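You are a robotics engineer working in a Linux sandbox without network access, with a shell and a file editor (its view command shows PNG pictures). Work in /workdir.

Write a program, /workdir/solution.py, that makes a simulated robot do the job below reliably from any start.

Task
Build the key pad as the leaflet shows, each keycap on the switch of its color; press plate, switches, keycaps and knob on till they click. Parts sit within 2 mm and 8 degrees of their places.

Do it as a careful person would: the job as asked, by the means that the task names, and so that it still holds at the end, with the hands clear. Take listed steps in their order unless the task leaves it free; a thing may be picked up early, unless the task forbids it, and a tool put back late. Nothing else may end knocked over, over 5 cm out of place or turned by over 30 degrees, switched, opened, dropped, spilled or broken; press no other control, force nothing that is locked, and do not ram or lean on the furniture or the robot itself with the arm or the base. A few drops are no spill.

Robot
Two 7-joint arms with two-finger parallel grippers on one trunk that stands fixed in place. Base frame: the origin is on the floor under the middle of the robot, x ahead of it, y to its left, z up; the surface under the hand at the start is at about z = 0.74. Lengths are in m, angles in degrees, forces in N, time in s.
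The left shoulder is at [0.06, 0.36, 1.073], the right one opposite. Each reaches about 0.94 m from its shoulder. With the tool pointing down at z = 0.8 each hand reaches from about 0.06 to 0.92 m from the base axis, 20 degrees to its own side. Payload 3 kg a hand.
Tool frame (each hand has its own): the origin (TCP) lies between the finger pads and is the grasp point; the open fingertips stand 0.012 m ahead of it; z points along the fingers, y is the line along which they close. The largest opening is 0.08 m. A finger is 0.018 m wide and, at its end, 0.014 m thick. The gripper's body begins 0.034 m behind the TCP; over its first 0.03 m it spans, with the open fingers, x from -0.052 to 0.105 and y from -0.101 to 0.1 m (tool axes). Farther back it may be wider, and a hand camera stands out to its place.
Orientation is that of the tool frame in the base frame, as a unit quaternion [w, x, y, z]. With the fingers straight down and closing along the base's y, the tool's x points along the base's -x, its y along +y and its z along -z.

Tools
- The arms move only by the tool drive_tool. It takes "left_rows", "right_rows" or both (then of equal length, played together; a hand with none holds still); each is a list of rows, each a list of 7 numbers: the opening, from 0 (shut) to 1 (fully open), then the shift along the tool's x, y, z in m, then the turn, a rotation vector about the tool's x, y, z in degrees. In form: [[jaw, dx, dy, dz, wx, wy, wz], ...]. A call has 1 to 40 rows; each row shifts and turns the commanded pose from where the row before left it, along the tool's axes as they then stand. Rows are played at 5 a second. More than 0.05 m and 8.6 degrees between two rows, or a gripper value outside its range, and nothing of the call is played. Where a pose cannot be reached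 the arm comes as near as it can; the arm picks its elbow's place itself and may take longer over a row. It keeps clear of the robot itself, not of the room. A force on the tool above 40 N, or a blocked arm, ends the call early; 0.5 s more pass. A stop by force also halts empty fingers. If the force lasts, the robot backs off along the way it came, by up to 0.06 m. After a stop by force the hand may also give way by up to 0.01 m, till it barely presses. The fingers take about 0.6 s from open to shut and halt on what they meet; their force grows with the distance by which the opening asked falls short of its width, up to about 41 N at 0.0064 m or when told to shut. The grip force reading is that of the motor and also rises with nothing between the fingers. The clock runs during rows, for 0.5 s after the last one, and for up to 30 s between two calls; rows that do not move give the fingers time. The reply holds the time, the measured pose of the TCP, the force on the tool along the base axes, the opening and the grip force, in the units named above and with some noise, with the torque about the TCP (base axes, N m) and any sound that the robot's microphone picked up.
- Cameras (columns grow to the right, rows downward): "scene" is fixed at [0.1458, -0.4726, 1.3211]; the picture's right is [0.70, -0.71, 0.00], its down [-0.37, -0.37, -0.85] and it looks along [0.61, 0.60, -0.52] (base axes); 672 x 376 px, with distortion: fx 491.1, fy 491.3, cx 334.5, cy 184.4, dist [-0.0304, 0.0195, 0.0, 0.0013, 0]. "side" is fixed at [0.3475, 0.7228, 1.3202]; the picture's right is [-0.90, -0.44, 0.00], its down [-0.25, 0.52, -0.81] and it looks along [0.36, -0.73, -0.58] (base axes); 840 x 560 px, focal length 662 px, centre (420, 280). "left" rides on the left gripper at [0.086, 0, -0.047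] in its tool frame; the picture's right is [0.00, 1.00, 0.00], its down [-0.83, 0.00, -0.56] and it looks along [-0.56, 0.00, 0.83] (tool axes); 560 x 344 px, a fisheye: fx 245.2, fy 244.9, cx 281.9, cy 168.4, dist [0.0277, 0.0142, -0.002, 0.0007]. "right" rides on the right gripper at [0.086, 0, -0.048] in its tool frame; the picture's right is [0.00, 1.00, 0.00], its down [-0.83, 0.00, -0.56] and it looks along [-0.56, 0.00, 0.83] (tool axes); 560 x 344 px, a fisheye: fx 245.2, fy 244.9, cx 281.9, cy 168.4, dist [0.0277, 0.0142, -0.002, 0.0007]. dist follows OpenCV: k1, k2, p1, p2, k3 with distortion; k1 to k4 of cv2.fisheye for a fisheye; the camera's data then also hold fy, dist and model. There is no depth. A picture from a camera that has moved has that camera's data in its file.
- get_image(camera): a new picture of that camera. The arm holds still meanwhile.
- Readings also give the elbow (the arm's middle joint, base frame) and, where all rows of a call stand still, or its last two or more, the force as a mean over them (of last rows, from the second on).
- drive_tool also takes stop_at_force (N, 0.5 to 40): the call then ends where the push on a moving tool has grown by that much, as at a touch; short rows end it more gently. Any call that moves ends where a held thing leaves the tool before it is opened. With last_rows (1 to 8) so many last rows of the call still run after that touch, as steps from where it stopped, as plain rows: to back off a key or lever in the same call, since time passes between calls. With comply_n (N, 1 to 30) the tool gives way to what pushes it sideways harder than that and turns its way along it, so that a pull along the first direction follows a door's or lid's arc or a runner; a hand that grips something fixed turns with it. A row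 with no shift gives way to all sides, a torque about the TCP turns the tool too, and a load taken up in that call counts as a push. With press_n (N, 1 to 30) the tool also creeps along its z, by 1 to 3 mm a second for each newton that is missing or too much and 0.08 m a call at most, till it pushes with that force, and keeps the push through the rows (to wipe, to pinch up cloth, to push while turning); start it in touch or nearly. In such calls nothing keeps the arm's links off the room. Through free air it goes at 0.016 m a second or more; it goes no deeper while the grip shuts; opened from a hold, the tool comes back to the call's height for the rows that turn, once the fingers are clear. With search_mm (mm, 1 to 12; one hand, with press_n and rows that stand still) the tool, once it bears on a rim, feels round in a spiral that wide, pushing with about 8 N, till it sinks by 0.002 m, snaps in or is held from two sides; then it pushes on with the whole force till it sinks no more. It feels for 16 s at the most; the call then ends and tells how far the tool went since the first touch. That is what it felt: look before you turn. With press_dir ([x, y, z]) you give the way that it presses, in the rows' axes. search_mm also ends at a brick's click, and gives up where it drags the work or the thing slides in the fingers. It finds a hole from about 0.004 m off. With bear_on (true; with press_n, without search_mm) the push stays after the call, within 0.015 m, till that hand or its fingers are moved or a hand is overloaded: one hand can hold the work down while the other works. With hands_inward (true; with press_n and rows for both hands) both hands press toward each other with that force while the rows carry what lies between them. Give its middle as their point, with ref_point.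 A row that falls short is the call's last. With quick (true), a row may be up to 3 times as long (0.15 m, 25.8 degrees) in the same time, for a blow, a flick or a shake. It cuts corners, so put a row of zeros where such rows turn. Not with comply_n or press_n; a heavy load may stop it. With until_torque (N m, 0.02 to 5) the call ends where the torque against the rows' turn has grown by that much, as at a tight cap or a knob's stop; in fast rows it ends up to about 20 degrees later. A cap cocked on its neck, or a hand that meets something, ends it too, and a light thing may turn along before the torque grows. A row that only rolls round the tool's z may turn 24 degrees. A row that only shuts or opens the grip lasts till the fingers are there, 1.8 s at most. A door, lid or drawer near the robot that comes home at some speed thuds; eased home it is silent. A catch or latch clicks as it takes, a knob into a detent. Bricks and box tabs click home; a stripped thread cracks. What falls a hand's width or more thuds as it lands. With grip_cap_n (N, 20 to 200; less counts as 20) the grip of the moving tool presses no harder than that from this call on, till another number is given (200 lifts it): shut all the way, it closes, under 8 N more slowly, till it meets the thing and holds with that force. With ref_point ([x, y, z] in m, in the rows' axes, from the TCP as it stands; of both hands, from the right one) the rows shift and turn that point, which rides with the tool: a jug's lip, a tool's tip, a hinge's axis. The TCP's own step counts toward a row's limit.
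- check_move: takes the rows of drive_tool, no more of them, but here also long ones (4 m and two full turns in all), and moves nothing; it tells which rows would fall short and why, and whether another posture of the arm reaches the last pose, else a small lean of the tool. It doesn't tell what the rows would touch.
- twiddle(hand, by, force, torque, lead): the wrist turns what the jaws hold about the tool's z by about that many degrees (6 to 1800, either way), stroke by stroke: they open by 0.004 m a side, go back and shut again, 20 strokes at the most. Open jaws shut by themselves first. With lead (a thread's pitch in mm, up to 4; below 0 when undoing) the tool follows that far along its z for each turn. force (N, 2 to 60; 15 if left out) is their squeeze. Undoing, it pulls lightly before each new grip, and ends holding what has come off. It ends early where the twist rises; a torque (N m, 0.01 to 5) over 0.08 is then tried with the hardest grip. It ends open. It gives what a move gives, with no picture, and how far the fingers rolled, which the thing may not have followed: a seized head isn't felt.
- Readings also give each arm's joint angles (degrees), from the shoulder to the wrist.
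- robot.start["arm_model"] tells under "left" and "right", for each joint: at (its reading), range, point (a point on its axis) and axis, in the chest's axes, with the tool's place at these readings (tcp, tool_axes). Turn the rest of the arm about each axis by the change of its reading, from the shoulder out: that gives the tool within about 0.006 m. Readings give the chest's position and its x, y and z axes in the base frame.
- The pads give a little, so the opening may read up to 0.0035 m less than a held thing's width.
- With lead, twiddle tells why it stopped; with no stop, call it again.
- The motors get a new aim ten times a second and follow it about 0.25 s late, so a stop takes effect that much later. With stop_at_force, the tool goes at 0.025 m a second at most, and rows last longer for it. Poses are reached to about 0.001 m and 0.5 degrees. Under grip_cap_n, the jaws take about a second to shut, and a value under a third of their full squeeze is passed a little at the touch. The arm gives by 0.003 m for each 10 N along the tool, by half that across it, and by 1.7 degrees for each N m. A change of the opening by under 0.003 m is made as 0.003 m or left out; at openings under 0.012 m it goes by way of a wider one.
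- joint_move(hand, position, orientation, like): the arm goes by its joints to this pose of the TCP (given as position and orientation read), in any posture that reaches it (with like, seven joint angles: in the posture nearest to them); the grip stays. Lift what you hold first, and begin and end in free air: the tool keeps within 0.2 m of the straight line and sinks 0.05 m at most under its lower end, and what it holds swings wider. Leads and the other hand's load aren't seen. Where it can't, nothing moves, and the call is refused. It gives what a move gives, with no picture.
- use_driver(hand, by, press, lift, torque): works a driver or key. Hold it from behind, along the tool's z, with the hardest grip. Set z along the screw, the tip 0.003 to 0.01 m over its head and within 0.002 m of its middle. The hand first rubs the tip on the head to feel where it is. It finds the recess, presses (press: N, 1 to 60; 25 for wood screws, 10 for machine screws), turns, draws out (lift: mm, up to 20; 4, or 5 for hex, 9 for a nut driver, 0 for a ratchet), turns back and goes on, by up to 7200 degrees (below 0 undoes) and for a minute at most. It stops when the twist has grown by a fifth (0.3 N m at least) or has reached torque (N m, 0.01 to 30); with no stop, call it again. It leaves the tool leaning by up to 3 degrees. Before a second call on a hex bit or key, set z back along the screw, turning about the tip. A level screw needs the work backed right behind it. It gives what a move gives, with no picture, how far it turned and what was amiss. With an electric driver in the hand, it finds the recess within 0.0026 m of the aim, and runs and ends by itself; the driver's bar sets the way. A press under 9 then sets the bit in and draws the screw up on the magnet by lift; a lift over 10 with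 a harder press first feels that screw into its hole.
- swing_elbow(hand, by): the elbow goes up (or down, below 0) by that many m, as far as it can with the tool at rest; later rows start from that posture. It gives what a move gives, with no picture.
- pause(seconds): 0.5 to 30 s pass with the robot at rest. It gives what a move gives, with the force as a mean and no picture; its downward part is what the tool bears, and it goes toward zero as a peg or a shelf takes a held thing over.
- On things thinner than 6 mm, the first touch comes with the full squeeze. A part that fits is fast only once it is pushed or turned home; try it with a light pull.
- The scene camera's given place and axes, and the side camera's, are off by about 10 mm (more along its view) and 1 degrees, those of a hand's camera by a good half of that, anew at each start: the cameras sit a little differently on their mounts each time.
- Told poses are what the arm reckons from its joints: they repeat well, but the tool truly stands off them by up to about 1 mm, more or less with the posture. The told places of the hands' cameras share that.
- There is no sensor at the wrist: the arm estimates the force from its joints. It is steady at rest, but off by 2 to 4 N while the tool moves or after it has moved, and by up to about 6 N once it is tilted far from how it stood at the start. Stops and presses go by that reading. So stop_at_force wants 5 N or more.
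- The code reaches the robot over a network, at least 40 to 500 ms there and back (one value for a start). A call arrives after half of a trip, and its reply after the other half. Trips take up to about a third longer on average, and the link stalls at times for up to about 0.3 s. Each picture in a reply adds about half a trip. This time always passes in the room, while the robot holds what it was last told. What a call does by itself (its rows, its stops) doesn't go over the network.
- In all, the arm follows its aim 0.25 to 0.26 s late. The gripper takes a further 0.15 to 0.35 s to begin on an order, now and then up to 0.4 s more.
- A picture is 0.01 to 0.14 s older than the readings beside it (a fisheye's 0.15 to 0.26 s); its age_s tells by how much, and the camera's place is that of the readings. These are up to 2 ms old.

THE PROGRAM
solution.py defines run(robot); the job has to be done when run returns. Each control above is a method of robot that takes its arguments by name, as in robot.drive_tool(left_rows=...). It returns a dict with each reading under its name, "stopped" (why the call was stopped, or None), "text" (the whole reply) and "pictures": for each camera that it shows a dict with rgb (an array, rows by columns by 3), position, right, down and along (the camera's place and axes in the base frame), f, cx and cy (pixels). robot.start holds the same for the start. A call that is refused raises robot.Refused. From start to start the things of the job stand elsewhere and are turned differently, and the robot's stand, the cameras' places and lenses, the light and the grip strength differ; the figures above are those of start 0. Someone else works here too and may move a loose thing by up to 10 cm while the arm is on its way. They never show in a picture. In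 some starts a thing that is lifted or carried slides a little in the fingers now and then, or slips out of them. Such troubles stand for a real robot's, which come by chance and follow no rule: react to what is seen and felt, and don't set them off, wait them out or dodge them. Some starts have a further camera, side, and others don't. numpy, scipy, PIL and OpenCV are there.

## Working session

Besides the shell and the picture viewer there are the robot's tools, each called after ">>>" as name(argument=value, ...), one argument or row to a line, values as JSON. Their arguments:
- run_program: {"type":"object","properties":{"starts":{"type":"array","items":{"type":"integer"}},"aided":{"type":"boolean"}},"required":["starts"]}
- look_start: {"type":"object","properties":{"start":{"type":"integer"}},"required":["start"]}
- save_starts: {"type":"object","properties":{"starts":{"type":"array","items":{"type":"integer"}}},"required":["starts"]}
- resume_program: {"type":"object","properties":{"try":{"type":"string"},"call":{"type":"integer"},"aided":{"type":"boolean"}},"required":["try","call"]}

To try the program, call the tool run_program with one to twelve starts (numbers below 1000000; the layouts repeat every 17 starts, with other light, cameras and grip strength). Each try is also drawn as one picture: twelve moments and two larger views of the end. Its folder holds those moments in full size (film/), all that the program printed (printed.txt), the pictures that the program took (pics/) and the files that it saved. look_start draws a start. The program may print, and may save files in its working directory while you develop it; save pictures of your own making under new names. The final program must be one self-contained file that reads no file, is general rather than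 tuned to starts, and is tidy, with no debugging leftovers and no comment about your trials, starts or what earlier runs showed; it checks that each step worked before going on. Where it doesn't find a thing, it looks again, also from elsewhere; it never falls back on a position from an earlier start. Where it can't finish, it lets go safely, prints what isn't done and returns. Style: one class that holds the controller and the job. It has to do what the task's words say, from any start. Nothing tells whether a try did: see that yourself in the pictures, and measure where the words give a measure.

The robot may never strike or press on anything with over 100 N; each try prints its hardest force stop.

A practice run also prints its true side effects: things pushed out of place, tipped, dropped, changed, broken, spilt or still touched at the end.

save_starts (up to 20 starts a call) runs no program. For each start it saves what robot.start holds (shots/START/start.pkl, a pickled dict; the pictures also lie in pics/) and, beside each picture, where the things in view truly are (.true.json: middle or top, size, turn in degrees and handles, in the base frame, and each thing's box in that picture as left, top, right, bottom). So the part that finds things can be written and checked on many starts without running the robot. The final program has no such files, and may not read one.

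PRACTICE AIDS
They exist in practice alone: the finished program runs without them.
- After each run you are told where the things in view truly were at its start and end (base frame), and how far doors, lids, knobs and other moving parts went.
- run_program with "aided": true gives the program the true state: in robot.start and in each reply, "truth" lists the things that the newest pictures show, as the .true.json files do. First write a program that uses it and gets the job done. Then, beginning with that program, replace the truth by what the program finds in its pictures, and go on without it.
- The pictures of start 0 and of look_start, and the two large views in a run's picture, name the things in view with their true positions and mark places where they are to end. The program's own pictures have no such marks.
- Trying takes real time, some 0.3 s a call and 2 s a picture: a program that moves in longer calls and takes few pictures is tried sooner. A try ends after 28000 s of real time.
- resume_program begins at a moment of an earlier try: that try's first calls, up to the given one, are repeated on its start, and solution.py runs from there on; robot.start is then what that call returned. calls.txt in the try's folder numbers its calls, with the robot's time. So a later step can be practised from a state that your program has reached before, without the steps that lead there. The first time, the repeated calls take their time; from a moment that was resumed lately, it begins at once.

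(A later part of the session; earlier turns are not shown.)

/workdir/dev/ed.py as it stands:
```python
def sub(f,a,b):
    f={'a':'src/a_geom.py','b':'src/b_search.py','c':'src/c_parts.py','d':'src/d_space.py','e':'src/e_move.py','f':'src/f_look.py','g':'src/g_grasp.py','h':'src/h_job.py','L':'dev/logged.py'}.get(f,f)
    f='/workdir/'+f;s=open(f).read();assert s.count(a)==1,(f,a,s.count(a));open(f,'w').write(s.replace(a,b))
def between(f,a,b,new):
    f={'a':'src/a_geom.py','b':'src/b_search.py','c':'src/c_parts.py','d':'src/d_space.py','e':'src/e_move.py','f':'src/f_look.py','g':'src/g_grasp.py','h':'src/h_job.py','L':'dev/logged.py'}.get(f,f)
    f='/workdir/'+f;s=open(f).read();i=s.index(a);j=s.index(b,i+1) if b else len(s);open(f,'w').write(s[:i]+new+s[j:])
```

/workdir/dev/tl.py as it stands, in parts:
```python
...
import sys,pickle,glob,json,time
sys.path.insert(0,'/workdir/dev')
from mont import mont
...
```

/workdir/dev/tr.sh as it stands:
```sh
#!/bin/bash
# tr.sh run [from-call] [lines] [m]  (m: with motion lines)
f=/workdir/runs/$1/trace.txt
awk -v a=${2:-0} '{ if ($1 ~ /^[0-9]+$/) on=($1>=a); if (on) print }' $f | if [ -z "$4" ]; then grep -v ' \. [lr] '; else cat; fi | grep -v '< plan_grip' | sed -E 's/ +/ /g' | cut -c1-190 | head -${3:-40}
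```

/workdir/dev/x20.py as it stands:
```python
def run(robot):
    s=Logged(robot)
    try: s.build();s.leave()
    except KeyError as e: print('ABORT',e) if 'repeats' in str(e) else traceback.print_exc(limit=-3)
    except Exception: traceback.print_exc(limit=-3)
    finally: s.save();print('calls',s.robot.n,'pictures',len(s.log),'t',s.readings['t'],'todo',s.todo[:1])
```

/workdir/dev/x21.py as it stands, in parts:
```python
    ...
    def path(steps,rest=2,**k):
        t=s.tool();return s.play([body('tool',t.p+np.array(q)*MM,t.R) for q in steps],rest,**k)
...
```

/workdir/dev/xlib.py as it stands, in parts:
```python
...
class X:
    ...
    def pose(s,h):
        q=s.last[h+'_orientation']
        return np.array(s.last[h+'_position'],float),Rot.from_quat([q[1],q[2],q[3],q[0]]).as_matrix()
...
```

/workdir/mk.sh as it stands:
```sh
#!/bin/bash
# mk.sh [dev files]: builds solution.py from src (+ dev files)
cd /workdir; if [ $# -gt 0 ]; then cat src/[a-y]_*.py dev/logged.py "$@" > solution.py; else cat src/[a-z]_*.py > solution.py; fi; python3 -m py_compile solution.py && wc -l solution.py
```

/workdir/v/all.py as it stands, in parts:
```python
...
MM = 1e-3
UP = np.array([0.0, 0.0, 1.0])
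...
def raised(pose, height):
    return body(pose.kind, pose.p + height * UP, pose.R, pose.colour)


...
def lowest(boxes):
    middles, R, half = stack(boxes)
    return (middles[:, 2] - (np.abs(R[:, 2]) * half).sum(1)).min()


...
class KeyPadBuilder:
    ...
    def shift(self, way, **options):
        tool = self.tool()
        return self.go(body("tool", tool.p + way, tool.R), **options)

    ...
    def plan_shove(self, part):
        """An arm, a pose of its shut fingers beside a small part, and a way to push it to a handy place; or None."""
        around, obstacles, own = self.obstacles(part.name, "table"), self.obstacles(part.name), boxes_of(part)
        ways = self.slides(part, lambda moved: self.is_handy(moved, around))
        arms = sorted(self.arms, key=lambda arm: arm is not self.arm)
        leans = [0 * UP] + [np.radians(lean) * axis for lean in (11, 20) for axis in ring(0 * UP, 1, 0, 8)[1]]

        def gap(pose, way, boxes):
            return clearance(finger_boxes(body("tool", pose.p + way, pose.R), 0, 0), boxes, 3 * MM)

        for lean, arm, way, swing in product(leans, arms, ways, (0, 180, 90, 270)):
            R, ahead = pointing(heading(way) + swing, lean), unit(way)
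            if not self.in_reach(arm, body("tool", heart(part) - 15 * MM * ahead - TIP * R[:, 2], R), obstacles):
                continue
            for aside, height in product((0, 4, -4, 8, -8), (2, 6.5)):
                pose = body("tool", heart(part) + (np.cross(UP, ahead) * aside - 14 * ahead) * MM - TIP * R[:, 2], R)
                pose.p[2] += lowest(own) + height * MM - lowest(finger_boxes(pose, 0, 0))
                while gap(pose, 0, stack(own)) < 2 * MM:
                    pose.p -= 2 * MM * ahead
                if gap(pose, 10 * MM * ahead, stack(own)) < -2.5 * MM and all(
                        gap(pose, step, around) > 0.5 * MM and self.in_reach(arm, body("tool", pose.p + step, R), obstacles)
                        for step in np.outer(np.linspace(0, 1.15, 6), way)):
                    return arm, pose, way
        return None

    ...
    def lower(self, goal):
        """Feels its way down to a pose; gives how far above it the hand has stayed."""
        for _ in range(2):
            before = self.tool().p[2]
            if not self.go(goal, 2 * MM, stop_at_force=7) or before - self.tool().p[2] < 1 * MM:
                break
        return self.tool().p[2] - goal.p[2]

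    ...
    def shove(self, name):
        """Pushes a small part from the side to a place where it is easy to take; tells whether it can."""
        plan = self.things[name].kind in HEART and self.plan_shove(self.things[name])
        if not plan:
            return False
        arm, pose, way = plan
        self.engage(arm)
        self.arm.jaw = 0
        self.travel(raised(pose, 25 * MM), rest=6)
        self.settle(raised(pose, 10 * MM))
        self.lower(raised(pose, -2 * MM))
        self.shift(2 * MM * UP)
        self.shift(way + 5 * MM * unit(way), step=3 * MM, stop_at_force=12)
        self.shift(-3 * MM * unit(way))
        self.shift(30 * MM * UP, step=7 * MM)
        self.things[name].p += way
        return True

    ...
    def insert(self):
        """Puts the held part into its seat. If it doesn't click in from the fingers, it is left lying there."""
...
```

>>> resume_program(
  try="041_start6",
  call=580,
  aided=true,
)

```text
start 6: the program ran to its end; ended at 1477 s after 94 calls; force stops 0; side effects: none; picture: runs/048_start6/film.png
truly, at the start (base frame, m): pad base middle [0.71, -0.095, 0.754], turned -74.0 degrees; pad circuit board middle [0.661, -0.295, 0.768], turned 135.0 degrees; switch plate middle [0.757, -0.317, 0.757], turned 97.0 degrees; red switch middle [0.665, 0.157, 0.752], turned 84.0 degrees; yellow switch middle [0.802, 0.131, 0.752], turned 150.0 degrees; blue switch middle [0.826, 0.012, 0.749], turned -63.0 degrees; green switch middle [0.688, 0.024, 0.752], turned 85.0 degrees; orange switch middle [0.74, 0.056, 0.752], turned -145.0 degrees; purple switch middle [0.8, 0.17, 0.752], turned -104.0 degrees; red keycap middle [0.629, 0.146, 0.749], turned -79.0 degrees; yellow keycap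 middle [0.629, 0.023, 0.749], turned -56.0 degrees; blue keycap middle [0.624, 0.077, 0.749], turned 148.0 degrees; green keycap middle [0.759, 0.167, 0.749], turned -66.0 degrees; orange keycap middle [0.686, 0.125, 0.749], turned 90.0 degrees; purple keycap middle [0.749, 0.115, 0.749], turned -89.0 degrees; volume knob middle [0.71, 0.163, 0.752], turned 90.0 degrees
truly, at the end (base frame, m): pad base middle [0.717, -0.096, 0.754], turned -75.0 degrees; pad circuit board middle [0.717, -0.096, 0.77], turned -74.0 degrees; switch plate middle [0.717, -0.096, 0.763], turned -75.0 degrees; yellow switch middle [0.728, -0.079, 0.768], turned -165.0 degrees; blue switch middle [0.735, -0.104, 0.768], turned -165.0 degrees; green switch middle [0.692, -0.062, 0.768], turned 105.0 degrees; orange switch middle [0.699, -0.087, 0.768], turned -75.0 degrees; purple switch middle [0.706, -0.112, 0.768], turned 15.0 degrees; red keycap middle [0.721, -0.054, 0.776], turned -74.0 degrees; yellow keycap middle [0.728, -0.079, 0.776], turned -74.0 degrees; blue keycap middle [0.684, 0.051, 0.749], turned 118.0 degrees; green keycap middle [0.759, 0.167, 0.749], turned -66.0 degrees; orange keycap middle [0.686, 0.125, 0.749], turned 90.0 degrees; purple keycap middle [0.749, 0.115, 0.749], turned -89.0 degrees; volume knob middle [0.71, 0.163, 0.752], turned 90.0 degrees; switch tray middle [0.71, 0.095, 0.744], turned 90.0 degrees
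calls 94 todo ['blue keycap', 'green keycap']
```

```bash
cd /workdir; dev/tr.sh 048_start6 0 300 m | grep -v "track\|blue keycap \[\|inspect\|< scan" | cut -c1-150 | head -50
```

```text
 2 2 1266 > take [yellow keycap]
 3 2 1269 . l 4 [647.8 -41.2 799.3] F [-1.4 -0.2 -1.2] w35.7 
 5 3 1271 . l 4 [670. 44.1 799.2] F [-1. 0.3 1.2] w35.7 
 <yellow keycap [628.12 22.97 743.89] y34.1 t0.0 s0.88> true [0.88 0.03 0.11] t0
 6 4 1271 > make_room [yellow keycap]
 6 4 1271 > shove [yellow keycap]
 6 4 1271 < plan_shove [right, <tool [605.84 19.6 765.61] y4.6 t169.0 s0.00>, [15.96 1.14 0. ]] (0.3s)
 7 4 1285 . l 18 [ 561.5 520.3 1080.2] F [-1.3 -0.9 -1.2] w35.7 
 8 4 1291 . r 28 [606.9 18.9 819.9] F [-0.5 -0.3 1.2] w0.0 
 9 4 1291 * swing_elbow right [ 6. 46. 31. 97. -16. 46. -144.] -> [ 26. 41. 8. 97. 8. 45. -158.] [0.1 0.1 0.4]
 10 4 1295 . r 2 [605.1 19.8 790.3] F [ 0. -0.7 1.1] w0.0 
 11 4 1296 . r 4 [606.3 19.8 775.1] F [0.4 0.1 1.7] w0.0 
 12 4 1299 . r 6 [606.3 20.1 764.6] F [0.4 0.3 1.6] w0.0 
 13 4 1300 . r 1 [606.3 19.9 766.7] F [0.5 0. 0.8] w0.0 
 14 4 1302 . r 8 [627. 21.6 767.3] F [-1.8 -1.2 4.5] w0.0 
 15 4 1304 . r 1 [625.2 20.7 767.5] F [ 1. -1.9 4.9] w0.0 
 16 4 1306 . r 5 [624. 21.5 796. ] F [ 0.6 -0.7 0.3] w0.0 
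 16 4 1306 < shove True (0.4s)
 16 4 1306 > take [yellow keycap]
 17 4 1315 . r 38 [614.9 -36.7 838.7] F [-0.2 -0.2 -0.2] w36.0 
 18 4 1315 * swing_elbow right [ 70. 45. -44. 104. 41. 48. 79.] -> [ 35. 34. -5. 106. 4. 40. 101.] [ 0.4 0.2 -0.1]
 19 4 1318 . r 2 [615.1 -36.8 809.2] F [0.4 0.1 0.6] w36.0 
 21 5 1320 . r 4 [689.5 11. 798.5] F [ 0.2 -0.5 0.5] w36.0 
 <yellow keycap [640.42 24. 742.95] y33.9 t0.0 s1.00> true [-0.42 0. 1.05] t0
 22 6 1320 < is_seated yellow keycap False (0.0s)
 22 6 1320 > shove [yellow keycap]
 22 6 1320 < plan_shove [right, <tool [618.13 20.72 764.67] y4.4 t169.0 s0.00>, [15.96 1.08 0. ]] (0.3s)
 23 6 1335 . r 38 [618.4 20.7 819.5] F [ 0.3 -0.9 -0. ] w0.0 
 24 6 1335 * swing_elbow right [ -7. 56. 48. 93. -36. 52. -133.] -> [ 16. 44. 19. 95. -3. 46. -151.] [-0.4 -0.1 0.4]
 25 6 1339 . r 2 [618.1 21.1 789.3] F [-0.1 -0.5 1.3] w0.0 
 26 6 1340 . r 4 [618. 21.1 774.5] F [ 0.6 -1.1 0.9] w0.0 
 27 6 1343 . r 7 [618.3 21.5 762.5] F [ 0.2 -1.8 0.9] w0.0 
 28 6 1344 . r 1 [618.1 21.4 764. ] F [ 0.6 -1.6 0.1] w0.0 
 29 6 1347 . r 8 [639.3 22.8 763.8] F [-0.3 -0.7 0.5] w0.0 
 30 6 1348 . r 1 [636.7 22.2 763.8] F [ 0.7 -0.2 0.2] w0.0 
 31 6 1350 . r 5 [636.1 22.8 793.7] F [-0.8 -0.1 -0.1] w0.0 
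 31 6 1350 < shove True (0.4s)
 31 6 1350 > take [yellow keycap]
 32 6 1358 . r 36 [647.3 -41.3 828.5] F [-0.3 1.1 0.7] w36.0 
 33 6 1358 * swing_elbow right [ 57. 45. -32. 98. 31. 46. 66.] -> [ 42. 40. -15. 99. 14. 42. 76.] [-0.3 -0.5 0. ]
 34 6 1361 . r 2 [646.5 -41.6 798.1] F [ 0. -0.4 -0.7] w36.0 
 36 7 1363 . r 4 [703.8 27. 797.9] F [ 0.3 -0.5 0.7] w36.0 
 <yellow keycap [656.55 22.78 742.53] y5.4 t0.0 s0.98> true [-0.55 0.22 1.47] t0
 37 8 1363 < is_seated yellow keycap False (0.0s)
 37 8 1363 > pick [yellow keycap, <grip right sq0 c21.3 o26.0 [656.59 22.33 758.06] y95 l8>, [<>, <>]]
 38 8 1374 . r 24 [656.7 22.8 819.5] F [ 0.2 0.8 -0.4] w25.9 
 39 8 1374 * swing_elbow right [ 15. 47. 19. 91. -10. 41. -59.] -> [ 25. 45. 7. 91. 3. 41. -67.] [-0.1 0.3 0.1]
 40 8 1377 . r 2 [657.2 21.7 789.9] F [-0.5 0.5 0.5] w25.9 
 42 9 1380 . r 5 [655.8 22.9 770.2] F [ 0.3 -0. -0.3] w25.9 
 43 9 1381 . r 1 [656.6 22.1 770.1] F [ 0.4 -0. -0.2] w25.9 
```

```bash
cd /workdir; cat > v/e1.py <<'EOF'
import sys; sys.path.insert(0,'/workdir/dev')
from ed import *
sub('g','''        self.lower(raised(pose, -2 * MM))
        self.shift(2 * MM * UP)
''','''        self.lower(raised(pose, -3 * MM))
        self.shift(2 * MM * UP)
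''')
sub('g','''                pose.p[2] += lowest(own) + height * MM''','''                pose.p[2] += lowest(own) + height * MM''')
sub('g','product((0, 4, -4, 8, -8), (2, 6.5))','product((0, 4, -4, 8, -8), (2, 6.2))')
EOF
python3 v/e1.py; ./mk.sh dev/x20.py
```

```text
1912 solution.py
```

>>> run_program(
  starts=[8,11,13,15,16,17],
  aided=true,
)

```text
start 8: the program ran to its end; ended at 687 s after 325 calls; force stops 10, the hardest at 48 N; side effects: pad board is still touched; picture: runs/049_start8/film.png
truly, at the start (base frame, m): pad base middle [0.67, -0.168, 0.754], turned -34.0 degrees; pad circuit board middle [0.604, -0.359, 0.768], turned 94.0 degrees; switch plate middle [0.699, -0.352, 0.757], turned 94.0 degrees; red switch middle [0.726, 0.031, 0.752], turned -69.0 degrees; yellow switch middle [0.574, 0.025, 0.752], turned 60.0 degrees; blue switch middle [0.606, 0.12, 0.752], turned -3.0 degrees; green switch middle [0.735, -0.013, 0.752], turned 90.0 degrees; orange switch middle [0.704, 0.066, 0.752], turned -27.0 degrees; purple switch middle [0.706, 0.113, 0.752], turned 121.0 degrees; red keycap middle [0.743, 0.118, 0.749], turned 129.0 degrees; yellow keycap middle [0.675, -0.027, 0.749], turned -36.0 degrees; blue keycap middle [0.588, -0.013, 0.749], turned 90.0 degrees; green keycap middle [0.772, -0.055, 0.745], turned 94.0 degrees; orange keycap middle [0.683, 0.013, 0.749], turned 51.0 degrees; purple keycap middle [0.636, -0.013, 0.749], turned 90.0 degrees; volume knob middle [0.72, -0.071, 0.748], turned -58.0 degrees
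truly, at the end (base frame, m): pad base middle [0.556, -0.52, 1.067], turned 0.0 degrees; pad circuit board middle [0.558, -0.52, 1.083], turned 0.0 degrees; switch plate middle [0.767, -0.104, 0.751], turned -3.0 degrees; red switch middle [0.727, 0.031, 0.752], turned -66.0 degrees; yellow switch middle [0.576, 0.026, 0.752], turned 60.0 degrees; blue switch middle [0.608, 0.121, 0.752], turned -3.0 degrees; green switch middle [0.736, 0.001, 0.752], turned 100.0 degrees; orange switch middle [0.706, 0.067, 0.752], turned -27.0 degrees; purple switch middle [0.708, 0.114, 0.752], turned 121.0 degrees; red keycap middle [0.745, 0.119, 0.749], turned 129.0 degrees; yellow keycap middle [0.677, -0.026, 0.749], turned -36.0 degrees; blue keycap middle [0.59, -0.012, 0.749], turned 90.0 degrees; green keycap middle [0.772, -0.053, 0.745], turned 94.0 degrees; orange keycap middle [0.687, 0.014, 0.749], turned 51.0 degrees; purple keycap middle [0.638, -0.012, 0.749], turned 90.0 degrees; volume knob middle [0.72, -0.071, 0.748], turned -58.0 degrees
114 plate doesn't click in.
147 plate doesn't go in.
220 base is not to be seen.
279 base is not to be seen.
304 hand has not reached its aim.
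305 hand has met something on its way.
306 hand has not reached its aim.
307 hand has met something on its way.
308 hand has not reached its aim.
309 hand has met something on its way.
310 hand has not reached its aim.
311 hand has met something on its way.
312 hand has not reached its aim.
313 hand has met something on its way.
314 hand has not reached its aim.
315 hand has met something on its way.
316 hand has not reached its aim.
317 hand has met something on its way.
318 hand has not reached its aim.
319 hand has met something on its way.
320 hand has not reached its aim.
321 hand has met something on its way.
322 hand has not reached its aim.
Not done: board, plate, red switch, yellow switch, blue switch, green switch, orange switch, purple switch, red keycap, yellow keycap, blue keycap, green keycap, orange keycap, purple keycap, knob.
calls 325 pictures 74 t 686.7 todo ['board']

start 11: the program ran to its end; ended at 3439 s after 1519 calls; force stops 0; side effects: none; picture: runs/049_start11/film.png
truly, at the start (base frame, m): pad base middle [0.704, -0.112, 0.754], turned -64.0 degrees; pad circuit board middle [0.664, -0.3, 0.768], turned 90.0 degrees; switch plate middle [0.759, -0.299, 0.757], turned 90.0 degrees; red switch middle [0.738, 0.051, 0.752], turned 136.0 degrees; yellow switch middle [0.739, 0.163, 0.752], turned 70.0 degrees; blue switch middle [0.726, 0.086, 0.752], turned 1.0 degrees; green switch middle [0.826, 0.023, 0.749], turned -120.0 degrees; orange switch middle [0.792, 0.172, 0.752], turned -22.0 degrees; purple switch middle [0.786, 0.04, 0.752], turned -2.0 degrees; red keycap middle [0.638, 0.023, 0.749], turned -96.0 degrees; yellow keycap middle [0.638, 0.125, 0.749], turned 90.0 degrees; blue keycap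 middle [0.593, 0.164, 0.745], turned 4.0 degrees; green keycap middle [0.728, 0.019, 0.749], turned -4.0 degrees; orange keycap middle [0.701, 0.122, 0.749], turned -41.0 degrees; purple keycap middle [0.686, 0.037, 0.749], turned 90.0 degrees; volume knob middle [0.777, 0.076, 0.752], turned -90.0 degrees
truly, at the end (base frame, m): pad base middle [0.699, -0.114, 0.754], turned -65.0 degrees; pad circuit board middle [0.699, -0.114, 0.77], turned 114.0 degrees; switch plate middle [0.699, -0.114, 0.763], turned 115.0 degrees; red switch middle [0.702, -0.156, 0.768], turned -156.0 degrees; yellow switch middle [0.691, -0.132, 0.768], turned 115.0 degrees; blue switch middle [0.68, -0.108, 0.768], turned -156.0 degrees; green switch middle [0.729, -0.143, 0.768], turned -66.0 degrees; orange switch middle [0.718, -0.12, 0.768], turned 24.0 degrees; purple switch middle [0.708, -0.096, 0.768], turned 24.0 degrees; red keycap middle [0.702, -0.156, 0.776], turned -66.0 degrees; yellow keycap middle [0.691, -0.132, 0.776], turned 114.0 degrees; blue keycap middle [0.68, -0.108, 0.776], turned 24.0 degrees; green keycap middle [0.729, -0.143, 0.776], turned 24.0 degrees; orange keycap middle [0.122, 0.106, 0.055], turned 149.0 degrees; purple keycap middle [0.686, 0.037, 0.749], turned 90.0 degrees; volume knob middle [0.777, 0.076, 0.752], turned -90.0 degrees
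solution.py:711: RuntimeWarning: invalid value encountered in scalar divide
  part.cover = part.match / max(np.abs(seen).sum(), 0.6 * np.abs(sketches).sum())
199 yellow switch has slipped out of the fingers.
389 green switch is not where it was.
463 orange switch has slipped out of the fingers.
865 orange keycap has slipped out of the fingers.
1027 orange keycap is not to be found.
ABORT 'repeats'
calls 1519 pictures 387 t 3439.1 todo ['orange keycap']

start 13: the program ran to its end; ended at 2540 s after 1181 calls; force stops 0; side effects: none; picture: runs/049_start13/film.png
truly, at the start (base frame, m): pad base middle [0.698, -0.241, 0.754], turned 159.0 degrees; pad circuit board middle [0.651, -0.433, 0.766], turned 173.0 degrees; switch plate middle [0.759, -0.415, 0.757], turned 91.0 degrees; red switch middle [0.789, -0.028, 0.752], turned 178.0 degrees; yellow switch middle [0.785, 0.025, 0.752], turned 90.0 degrees; blue switch middle [0.598, -0.101, 0.748], turned -38.0 degrees; green switch middle [0.696, -0.013, 0.752], turned -177.0 degrees; orange switch middle [0.755, -0.068, 0.752], turned -66.0 degrees; purple switch middle [0.748, 0.069, 0.752], turned 2.0 degrees; red keycap middle [0.638, -0.026, 0.749], turned 72.0 degrees; yellow keycap middle [0.625, 0.057, 0.749], turned -94.0 degrees; blue keycap middle [0.638, -0.063, 0.749], turned 90.0 degrees; green keycap middle [0.79, 0.061, 0.749], turned -155.0 degrees; orange keycap middle [0.797, -0.072, 0.749], turned -21.0 degrees; purple keycap middle [0.686, -0.063, 0.749], turned 90.0 degrees; volume knob middle [0.749, -0.021, 0.752], turned -176.0 degrees
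truly, at the end (base frame, m): 
304 blue switch is not where it was.
896 fingers have not taken hold of the purple keycap.
Not done: purple keycap, knob.
calls 1181 pictures 197 t 2540.2 todo ['purple keycap']

start 15: the program ran to its end; ended at 2737 s after 1153 calls; force stops 1, the hardest at 40 N; side effects: none; picture: runs/049_start15/film.png
truly, at the start (base frame, m): pad base middle [0.701, 0.12, 0.754], turned -111.0 degrees; pad circuit board middle [0.74, 0.315, 0.768], turned -90.0 degrees; switch plate middle [0.645, 0.315, 0.757], turned -90.0 degrees; red switch middle [0.738, -0.12, 0.752], turned -62.0 degrees; yellow switch middle [0.784, -0.13, 0.752], turned -5.0 degrees; blue switch middle [0.806, -0.01, 0.749], turned 34.0 degrees; green switch middle [0.599, -0.131, 0.752], turned 138.0 degrees; orange switch middle [0.699, -0.076, 0.752], turned -179.0 degrees; purple switch middle [0.701, 0.006, 0.749], turned -133.0 degrees; red keycap middle [0.771, -0.153, 0.749], turned -178.0 degrees; yellow keycap middle [0.773, -0.085, 0.749], turned -22.0 degrees; blue keycap middle [0.697, -0.127, 0.749], turned 86.0 degrees; green keycap middle [0.762, -0.022, 0.749], turned 0.0 degrees; orange keycap middle [0.745, -0.158, 0.749], turned 74.0 degrees; purple keycap middle [0.657, -0.117, 0.749], turned 108.0 degrees; volume knob middle [0.568, -0.076, 0.748], turned -26.0 degrees
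truly, at the end (base frame, m): pad base middle [0.702, 0.121, 0.754], turned -111.0 degrees; pad circuit board middle [0.702, 0.12, 0.77], turned -111.0 degrees; switch plate middle [0.702, 0.121, 0.763], turned -111.0 degrees; red switch middle [0.73, 0.152, 0.768], turned -21.0 degrees; yellow switch middle [0.721, 0.128, 0.768], turned -20.0 degrees; blue switch middle [0.711, 0.103, 0.768], turned -21.0 degrees; green switch middle [0.702, 0.163, 0.768], turned 159.0 degrees; orange switch middle [0.692, 0.138, 0.768], turned 159.0 degrees; purple switch middle [0.683, 0.114, 0.768], turned -110.0 degrees; red keycap middle [0.73, 0.152, 0.776], turned 159.0 degrees; yellow keycap middle [0.721, 0.128, 0.776], turned -21.0 degrees; blue keycap middle [0.711, 0.103, 0.776], turned 69.0 degrees; green keycap middle [0.702, 0.163, 0.776], turned -20.0 degrees; orange keycap middle [0.692, 0.138, 0.776], turned 160.0 degrees; purple keycap middle [0.683, 0.114, 0.776], turned 68.0 degrees; volume knob middle [0.686, 0.077, 0.778], turned -136.0 degrees
366 green switch is not where it was.
901 orange keycap has slipped out of the fingers.
The key pad is built.
calls 1153 pictures 183 t 2736.6 todo []

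start 16: the program ran to its end; ended at 1650 s after 816 calls; force stops 0; side effects: none; picture: runs/049_start16/film.png
truly, at the start (base frame, m): pad base middle [0.669, -0.141, 0.754], turned -172.0 degrees; pad circuit board middle [0.592, -0.442, 0.765], turned 26.0 degrees; switch plate middle [0.703, -0.368, 0.757], turned 87.0 degrees; red switch middle [0.657, 0.069, 0.752], turned -11.0 degrees; yellow switch middle [0.545, 0.089, 0.749], turned -105.0 degrees; blue switch middle [0.739, 0.032, 0.752], turned 36.0 degrees; green switch middle [0.622, 0.117, 0.752], turned -77.0 degrees; orange switch middle [0.701, -0.025, 0.752], turned -42.0 degrees; purple switch middle [0.718, 0.145, 0.749], turned 106.0 degrees; red keycap middle [0.603, 0.065, 0.749], turned -5.0 degrees; yellow keycap middle [0.741, 0.077, 0.749], turned 21.0 degrees; blue keycap middle [0.631, 0.025, 0.749], turned -61.0 degrees; green keycap middle [0.64, -0.028, 0.749], turned -38.0 degrees; orange keycap middle [0.658, 0.119, 0.749], turned 72.0 degrees; purple keycap middle [0.545, 0.011, 0.745], turned -1.0 degrees; volume knob middle [0.695, 0.078, 0.752], turned -107.0 degrees
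truly, at the end (base frame, m): pad base middle [0.677, -0.147, 0.754], turned -175.0 degrees; pad circuit board middle [0.676, -0.148, 0.769], turned -175.0 degrees; switch plate middle [0.677, -0.147, 0.763], turned -175.0 degrees; red switch middle [0.718, -0.159, 0.768], turned -175.0 degrees; yellow switch middle [0.692, -0.161, 0.768], turned -175.0 degrees; blue switch middle [0.666, -0.164, 0.769], turned 5.0 degrees; green switch middle [0.715, -0.129, 0.768], turned -85.0 degrees; orange switch middle [0.689, -0.131, 0.768], turned -85.0 degrees; purple switch middle [0.663, -0.134, 0.768], turned 5.0 degrees; red keycap middle [0.718, -0.159, 0.776], turned -85.0 degrees; yellow keycap middle [0.692, -0.161, 0.776], turned -85.0 degrees; blue keycap middle [0.666, -0.164, 0.778], turned -175.0 degrees; green keycap middle [0.715, -0.129, 0.776], turned -87.0 degrees; orange keycap middle [0.689, -0.131, 0.776], turned 7.0 degrees; purple keycap middle [0.663, -0.134, 0.776], turned -85.0 degrees; volume knob middle [0.63, -0.152, 0.777], turned -178.0 degrees
347 purple switch is not where it was.
The key pad is built.
calls 816 pictures 124 t 1649.8 todo []

start 17: the program ran to its end; ended at 2646 s after 1250 calls; force stops 0; side effects: none; picture: runs/049_start17/film.png
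truly, at the start (base frame, m): pad base middle [0.651, 0.103, 0.754], turned -152.0 degrees; pad circuit board middle [0.734, 0.304, 0.768], turned -105.0 degrees; switch plate middle [0.643, 0.329, 0.757], turned -105.0 degrees; red switch middle [0.648, -0.072, 0.752], turned 47.0 degrees; yellow switch middle [0.737, -0.028, 0.752], turned -27.0 degrees; blue switch middle [0.882, -0.189, 0.748], turned 142.0 degrees; green switch middle [0.65, -0.033, 0.752], turned -176.0 degrees; orange switch middle [0.684, -0.037, 0.752], turned -94.0 degrees; purple switch middle [0.574, -0.118, 0.748], turned -18.0 degrees; red keycap middle [0.76, -0.09, 0.749], turned 170.0 degrees; yellow keycap middle [0.762, -0.125, 0.749], turned -90.0 degrees; blue keycap middle [0.736, -0.167, 0.749], turned 76.0 degrees; green keycap middle [0.662, -0.123, 0.749], turned -113.0 degrees; orange keycap middle [0.647, -0.166, 0.749], turned 104.0 degrees; purple keycap middle [0.722, -0.124, 0.749], turned -35.0 degrees; volume knob middle [0.616, -0.126, 0.752], turned -19.0 degrees
truly, at the end (base frame, m): pad base middle [0.673, 0.086, 0.754], turned -159.0 degrees; pad circuit board middle [0.673, 0.086, 0.77], turned -159.0 degrees; switch plate middle [0.673, 0.086, 0.763], turned -159.0 degrees; red switch middle [0.715, 0.086, 0.768], turned -69.0 degrees; yellow switch middle [0.691, 0.076, 0.768], turned -159.0 degrees; blue switch middle [0.667, 0.067, 0.768], turned 21.0 degrees; green switch middle [0.704, 0.114, 0.768], turned 21.0 degrees; orange switch middle [0.68, 0.104, 0.768], turned -159.0 degrees; purple switch middle [0.656, 0.095, 0.768], turned -69.0 degrees; red keycap middle [0.715, 0.086, 0.776], turned 111.0 degrees; yellow keycap middle [0.691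, 0.076, 0.776], turned -159.0 degrees; blue keycap middle [0.667, 0.067, 0.776], turned 21.0 degrees; green keycap middle [0.704, 0.114, 0.776], turned -69.0 degrees; orange keycap middle [0.68, 0.104, 0.776], turned -159.0 degrees; purple keycap middle [0.656, 0.095, 0.776], turned -69.0 degrees; volume knob middle [0.63, 0.069, 0.778], turned -34.0 degrees
271 blue switch has slipped out of the fingers.
443 Trouble: a finger has met something beside the purple switch.
599 yellow keycap has slipped out of the fingers.
990 purple keycap is not where it was.
1151 purple keycap doesn't go in.
The key pad is built.
calls 1250 pictures 207 t 2646.3 todo []
```

```bash
cd /workdir; dev/tr.sh 049_start8 30 400 m | awk '$1<150' | grep -v "match\|> locate\|swing_el" | cut -c1-165 | tail -n +18 | head -120
```

```text
 42 14 82 > line_up []
 43 14 87 . r 22 [ 623.3 -257.6 833.2] F [ 0.1 -0.3 -0.4] w56.9 
 45 14 91 . r 4 [ 623.2 -257.3 804. ] F [-0.7 -0.6 -0.3] w56.9 
 47 15 94 . r 8 [ 670.3 -169.2 800.4] F [ 0.5 -0.7 0.7] w56.9 
 48 16 94 < check_hold [<board [-1.65 -0.69 6.9 ] y179.9 t179.4 s0.00>, 1] <board [-1.65 -0.69 6.9 ] y179.9 t179.4 s0.00> true [-1.05 -0.28 6.2 ] t1 (0.1s)
 48 16 94 < track base True <base [ 670.48 -168.92 738.93] y-33.5 t0.3 s0.89> (0.0s)
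 48 16 94 < line_up <tool [ 669.63 -167.38 765.82] y146.3 t179.3 s0.00> (0.3s)
 48 16 94 > feel_in [<tool [ 669.63 -167.38 765.82] y146.3 t179.3 s0.00>, 0.015, 0.0017]
 49 16 97 . r 5 [ 669.4 -166.6 779.8] F [-0.2 0.1 0. ] w56.9 
 50 16 98 . r 1 [ 669.5 -168. 781.3] F [0.1 0.1 0.5] w56.9 
 51 16 99 . r 1 [ 669.1 -166.7 781.1] F [0. 0.2 0.5] w56.9 
 52 16 101 . r 1 [ 670. -167.2 781.2] F [-0.2 0.1 0.4] w56.9 
 53 16 105 . r 18 [ 670.1 -167.2 765.5] F [-1. -0.5 1.1] w56.9 stopped in row 20 (right hand): the force on the tool change
 53 16 105 < feel_in True (0.0s)
 54 16 107 . r 0 [ 670. -167.2 765.5] F [-0.2 -0.7 0.9] w62.8 
 55 16 109 . r 5 [ 670.1 -167.7 793.5] F [ 0.2 -0.6 1.4] w62.8 
 55 16 109 > take [board]
 56 16 116 . r 27 [ 682.2 -133.6 873.5] F [-0.1 -0.6 0.4] w79.9 
 57 16 117 . r 2 [ 682.2 -133.7 843.6] F [ 0.6 -0.8 0.1] w79.9 
 59 17 120 . r 4 [ 644.1 -192.7 844.2] F [-0.1 0.8 0.4] w79.9 
 60 18 120 < track board True <board [ 671.13 -169.29 758.49] y-33.5 t0.1 s1.00> (0.0s)
 60 18 120 < locate <board [ 671.13 -169.29 758.49] y-33.5 t0.1 s1.00> (0.7s)
 60 18 120 < is_seated board True (0.0s)
 60 18 120 > finish [board]
 60 18 120 > take [plate]
 61 18 124 . r 9 [ 733.6 -341.6 842.5] F [-0.1 0.4 -0.5] w79.9 
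 63 19 127 . r 4 [ 663.3 -346. 843.3] F [-0.4 -0.6 0.3] w79.9 
 64 20 127 < track plate True <plate [ 699.04 -353.81 758.01] y93.6 t0.1 s1.00> (0.0s)
 64 20 127 < locate <plate [ 699.04 -353.81 758.01] y93.6 t0.1 s1.00> (0.4s)
 64 20 127 < is_seated plate False (0.0s)
 64 20 127 > pick [plate, <grip right sq1 c0.5 o66.0 [ 699.03 -353.81 764.31] y94 l0>, [<>, <>]]
 65 20 129 . r 3 [ 699. -353.6 795.4] F [ 0. -0.7 -0.3] w65.9 
 67 21 131 . r 4 [ 698.8 -353.2 777.2] F [-0.1 -0.4 -0.2] w65.9 
 68 21 133 . r 1 [ 699.5 -354. 776. ] F [-0.2 -0.6 -0. ] w65.9 
 69 21 135 . r 7 [ 698.7 -354.4 764.6] F [-0.6 -0. 0.6] w65.9 
 70 21 137 . r 0 [ 698.7 -354.4 764.6] F [-0.6 -0. 0.6] w57.8 
 71 21 139 . r 5 [ 698.4 -355. 788.4] F [-0.8 -0.7 -0.5] w57.8 
 72 21 141 . r 0 [ 698.4 -355. 788.2] F [-0.8 -0.7 -0.5] w57.4 
 72 21 141 < pick None <plate [-0.62 -0. 6.65] y180.0 t180.0 s0.00> (0.1s)
 72 21 141 > insert []
 72 21 141 > line_up []
 73 21 146 . r 22 [ 623.8 -257.3 833.5] F [ 0.9 -0.6 -1.4] w57.4 
 75 21 150 . r 4 [ 624.5 -258. 804.1] F [-0.5 0.4 0.4] w57.4 
 77 22 153 . r 8 [ 669.9 -168.9 805.5] F [0.1 0.1 0.8] w57.4 
 78 23 153 < check_hold [<plate [-2.29 -0.82 6.57] y179.9 t179.8 s0.00>, 0.9773] <plate [-2.29 -0.82 6.57] y179.9 t179.8 s0.00> true [-1.51 -0.33 5.5 ] t0 (0.1s)
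 78 23 153 < track base True <base [ 670.72 -169.39 738.71] y-33.5 t0.2 s0.78> (0.0s)
 78 23 153 < line_up <tool [ 669.13 -167.43 770.27] y146.4 t179.7 s0.00> (0.3s)
 78 23 153 > feel_in [<tool [ 669.13 -167.43 770.27] y146.4 t179.7 s0.00>, 0.011, 0.0032]
 79 23 156 . r 5 [ 669.1 -168.1 781.3] F [ 0.2 -1. 0.2] w57.4 
 80 23 157 . r 1 [ 668.2 -167.7 781.4] F [ 0.5 -1.2 0.4] w57.4 
 81 23 158 . r 1 [ 669.8 -167.7 781. ] F [ 0.4 -1.3 0.1] w57.4 
 82 23 160 . r 1 [ 669.2 -167.1 781. ] F [ 0.2 -1.2 -0.1] w57.4 
 83 23 163 . r 12 [ 668.8 -167.4 771.7] F [-0.1 -1.5 2.1] w57.4 
 84 23 164 . r 1 [ 668.8 -167.4 771.8] F [ 0.3 -1.2 0.6] w57.4 
 84 23 164 < feel_in True (0.0s)
 85 23 166 . r 0 [ 668.6 -167.6 771.6] F [ 0.4 -1.1 -0. ] w63.5 
 86 23 168 . r 5 [ 668.8 -167.1 799.9] F [ 0.2 -2.1 -0. ] w63.5 
 86 23 168 > take [plate]
 87 23 175 . r 28 [ 681.5 -135.3 879.2] F [-0.7 -0. -0.6] w79.6 
 89 23 178 . r 2 [ 681.1 -134.6 850.8] F [0.1 0.3 0.2] w79.6 
 91 24 180 . r 3 [ 643.3 -193.3 849.5] F [-0.1 -1.4 0.6] w79.6 
 92 25 180 < track plate True <plate [ 670.53 -169.26 765.32] y-33.6 t0.0 s0.98> (0.0s)
 92 25 180 < locate <plate [ 670.53 -169.26 765.32] y-33.6 t0.0 s0.98> (0.4s)
 92 25 180 < is_seated plate True (0.0s)
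 92 25 180 > finish [plate]
 92 25 180 > press [<plate [ 670.53 -169.26 765.32] y-33.6 t0.0 s0.98>]
 93 25 183 . r 3 [ 670.4 -168.8 795.7] F [ 1.1 -0.6 -0.3] w0.0 
 94 25 185 . r 4 [ 670.6 -168.6 780.4] F [0.2 0.1 0.1] w0.0 
 95 25 186 . r 1 [ 670.6 -169.9 780.8] F [0.5 0. 0.3] w0.0 
 96 25 188 . r 1 [ 670.4 -168.5 779.6] F [-0.2 0.2 0.5] w0.0 
 97 25 189 . r 1 [ 670.6 -169.9 780. ] F [-0. 0.1 0.6] w0.0 
 98 25 190 . r 2 [ 670.7 -168.7 778.2] F [-1. -0.9 4.3] w0.0 stopped in row 4 (right hand): the force on the tool changed
 99 25 192 . r 1 [ 670.9 -169.5 779.6] F [-0.8 0.6 3.6] w0.0 stopped in row 3 (right hand): the force on the tool changed
 99 25 192 > push [<tool [ 670.53 -169.26 776.01] y-33.6 t180.0 s0.00>]
 100 25 193 . r 0 [ 670.9 -169.5 779.6] F [-1.2 0.1 4.6] w0.0 
 101 25 194 . r 1 [ 670.9 -169.4 779.6] F [-2.3 -0.1 7.6] w0.0 
 102 25 196 . r 1 [ 671. -169.3 779.5] F [-4.2 -0.6 11.7] w0.0 
 103 25 197 . r 1 [ 671. -169.2 779.4] F [-1.9 -0.5 14.5] w0.0 
 104 25 198 . r 1 [ 671. -169.2 779.1] F [-3.8 -1. 18.4] w0.0 
 105 25 200 . r 1 [ 671. -169.2 779.1] F [-3.5 -0.2 22.1] w0.0 
 106 25 201 . r 1 [ 670.9 -169.5 778.9] F [-3.5 -1.5 25.7] w0.0 
 107 25 202 . r 1 [ 670.9 -169.5 778.9] F [-1.4 -1.6 28.7] w0.0 
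 108 25 204 . r 1 [ 670.9 -169.4 778.8] F [-3.3 -2.1 32.7] w0.0 
 109 25 205 . r 1 [ 670.8 -169.4 778.8] F [-0.8 0. 35.3] w0.0 
 110 25 206 . r 1 [ 670.9 -169.4 778.8] F [-0.6 0.2 35.4] w0.0 
 111 25 208 . r 1 [ 670.9 -169.4 778.8] F [-1.5 -0. 37.5] w0.0 
 112 25 209 . r 1 [ 670.9 -169.4 778.8] F [-2.5 -0.4 39.6] w0.0 
 113 25 210 . r 1 [ 671.7 -169.3 779.6] F [0. 0.9 5.7] w10.1 stopped in row 1 (right hand): the force on the tool passed 
 113 25 210 < push False (0.0s)
 114 25 212 . r 5 [ 671.6 -169.8 806.5] F [-0.7 -0.7 0.6] w0.0 
 114 25 212 < press False (0.1s)
 114 25 212 ! finish RuntimeError("the plate doesn't click in")
 114 25 212 ! take RuntimeError("the plate doesn't click in")
 114 25 212 > recover []
 114 25 212 > take [plate]
 115 25 214 . r 3 [ 681.3 -134.3 850.3] F [ 0.4 -0.6 0. ] w79.9 
 117 26 217 . r 3 [ 642.8 -192.1 850.6] F [-0.9 -0.7 1.1] w79.9 
 118 27 217 < track plate True <plate [ 670.37 -168.99 765.54] y-33.6 t1.2 s0.99> (0.0s)
 118 27 217 < locate <plate [ 670.37 -168.99 765.54] y-33.6 t1.2 s0.99> (0.5s)
 118 27 217 < is_seated plate False (0.0s)
 118 27 217 > pick [plate, <grip right sq1 c2.8 o66.0 [ 670.22 -168.9 773.84] y146 l1>, [<>, <>]]
 119 27 219 . r 3 [ 670.4 -169. 805.6] F [-0.8 0. -0.2] w66.1 
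 121 28 222 . r 5 [ 670.4 -168.5 785.7] F [-0.8 -0.3 1.1] w66.1 
 122 28 224 . r 8 [ 670.6 -169.5 772.6] F [-0.3 -0.6 1.7] w66.1 
 123 28 227 . r 0 [ 670.6 -169.5 772.8] F [-0.3 -0.7 1.8] w57.8 
 124 28 229 . r 5 [ 671.1 -169.6 796.6] F [ 0.4 0.1 -0.8] w57.8 
 125 28 230 . r 0 [ 671.1 -169.6 796.4] F [ 0.3 0.1 -0.8] w57.4 
 125 28 230 < pick None <plate [-0.56 0. 7.08] y-0.0 t180.0 s0.00> (0.1s)
 125 28 230 > insert []
 125 28 230 > line_up []
 126 28 233 . r 8 [716.6 -79.5 804.6] F [-0.5 -0.9 0.3] w57.4 
 128 29 237 . r 8 [ 673.8 -172.4 804.9] F [-0.9 0.6 -0.4] w57.4 
 129 30 237 < check_hold [<plate [-0.52 0.77 6.68] y-0.4 t179.7 s0.00>, 0.9537] <plate [-0.52 0.77 6.68] y-0.4 t179.7 s0.00> true [-0.86 0.07 5.9 ] t0 (0.1s)
 129 30 237 < track base False <base [ 673.73 -171.67 738. ] y-33.5 t0.1 s0.82> (0.0s)
 130 30 240 . r 8 [721.7 -83.2 802.9] F [ 0.2 -1.2 -0.9] w57.4 
 132 31 243 . r 8 [ 675.4 -171.7 805.1] F [0.3 0.4 0.4] w57.4 
 133 32 243 < check_hold [<plate [-0.64 0.71 6.69] y-0.4 t179.6 s0.00>, 0.9537] <plate [-0.64 0.71 6.69] y-0.4 t179.6 s0.00> true [-1.56 0.15 5.1 ] t0 (0.1s)
 133 32 243 < track base True <base [ 672.35 -171.94 737.25] y-32.7 t1.0 s0.68> (0.0s)
 133 32 243 < line_up <tool [ 673.12 -171.16 768.93] y-33.1 t179.1 s0.00> (0.6s)
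 133 32 243 > feel_in [<tool [ 673.12 -171.16 768.93] y-33.1 t179.1 s0.00>, 0.011, 0.0032]
```

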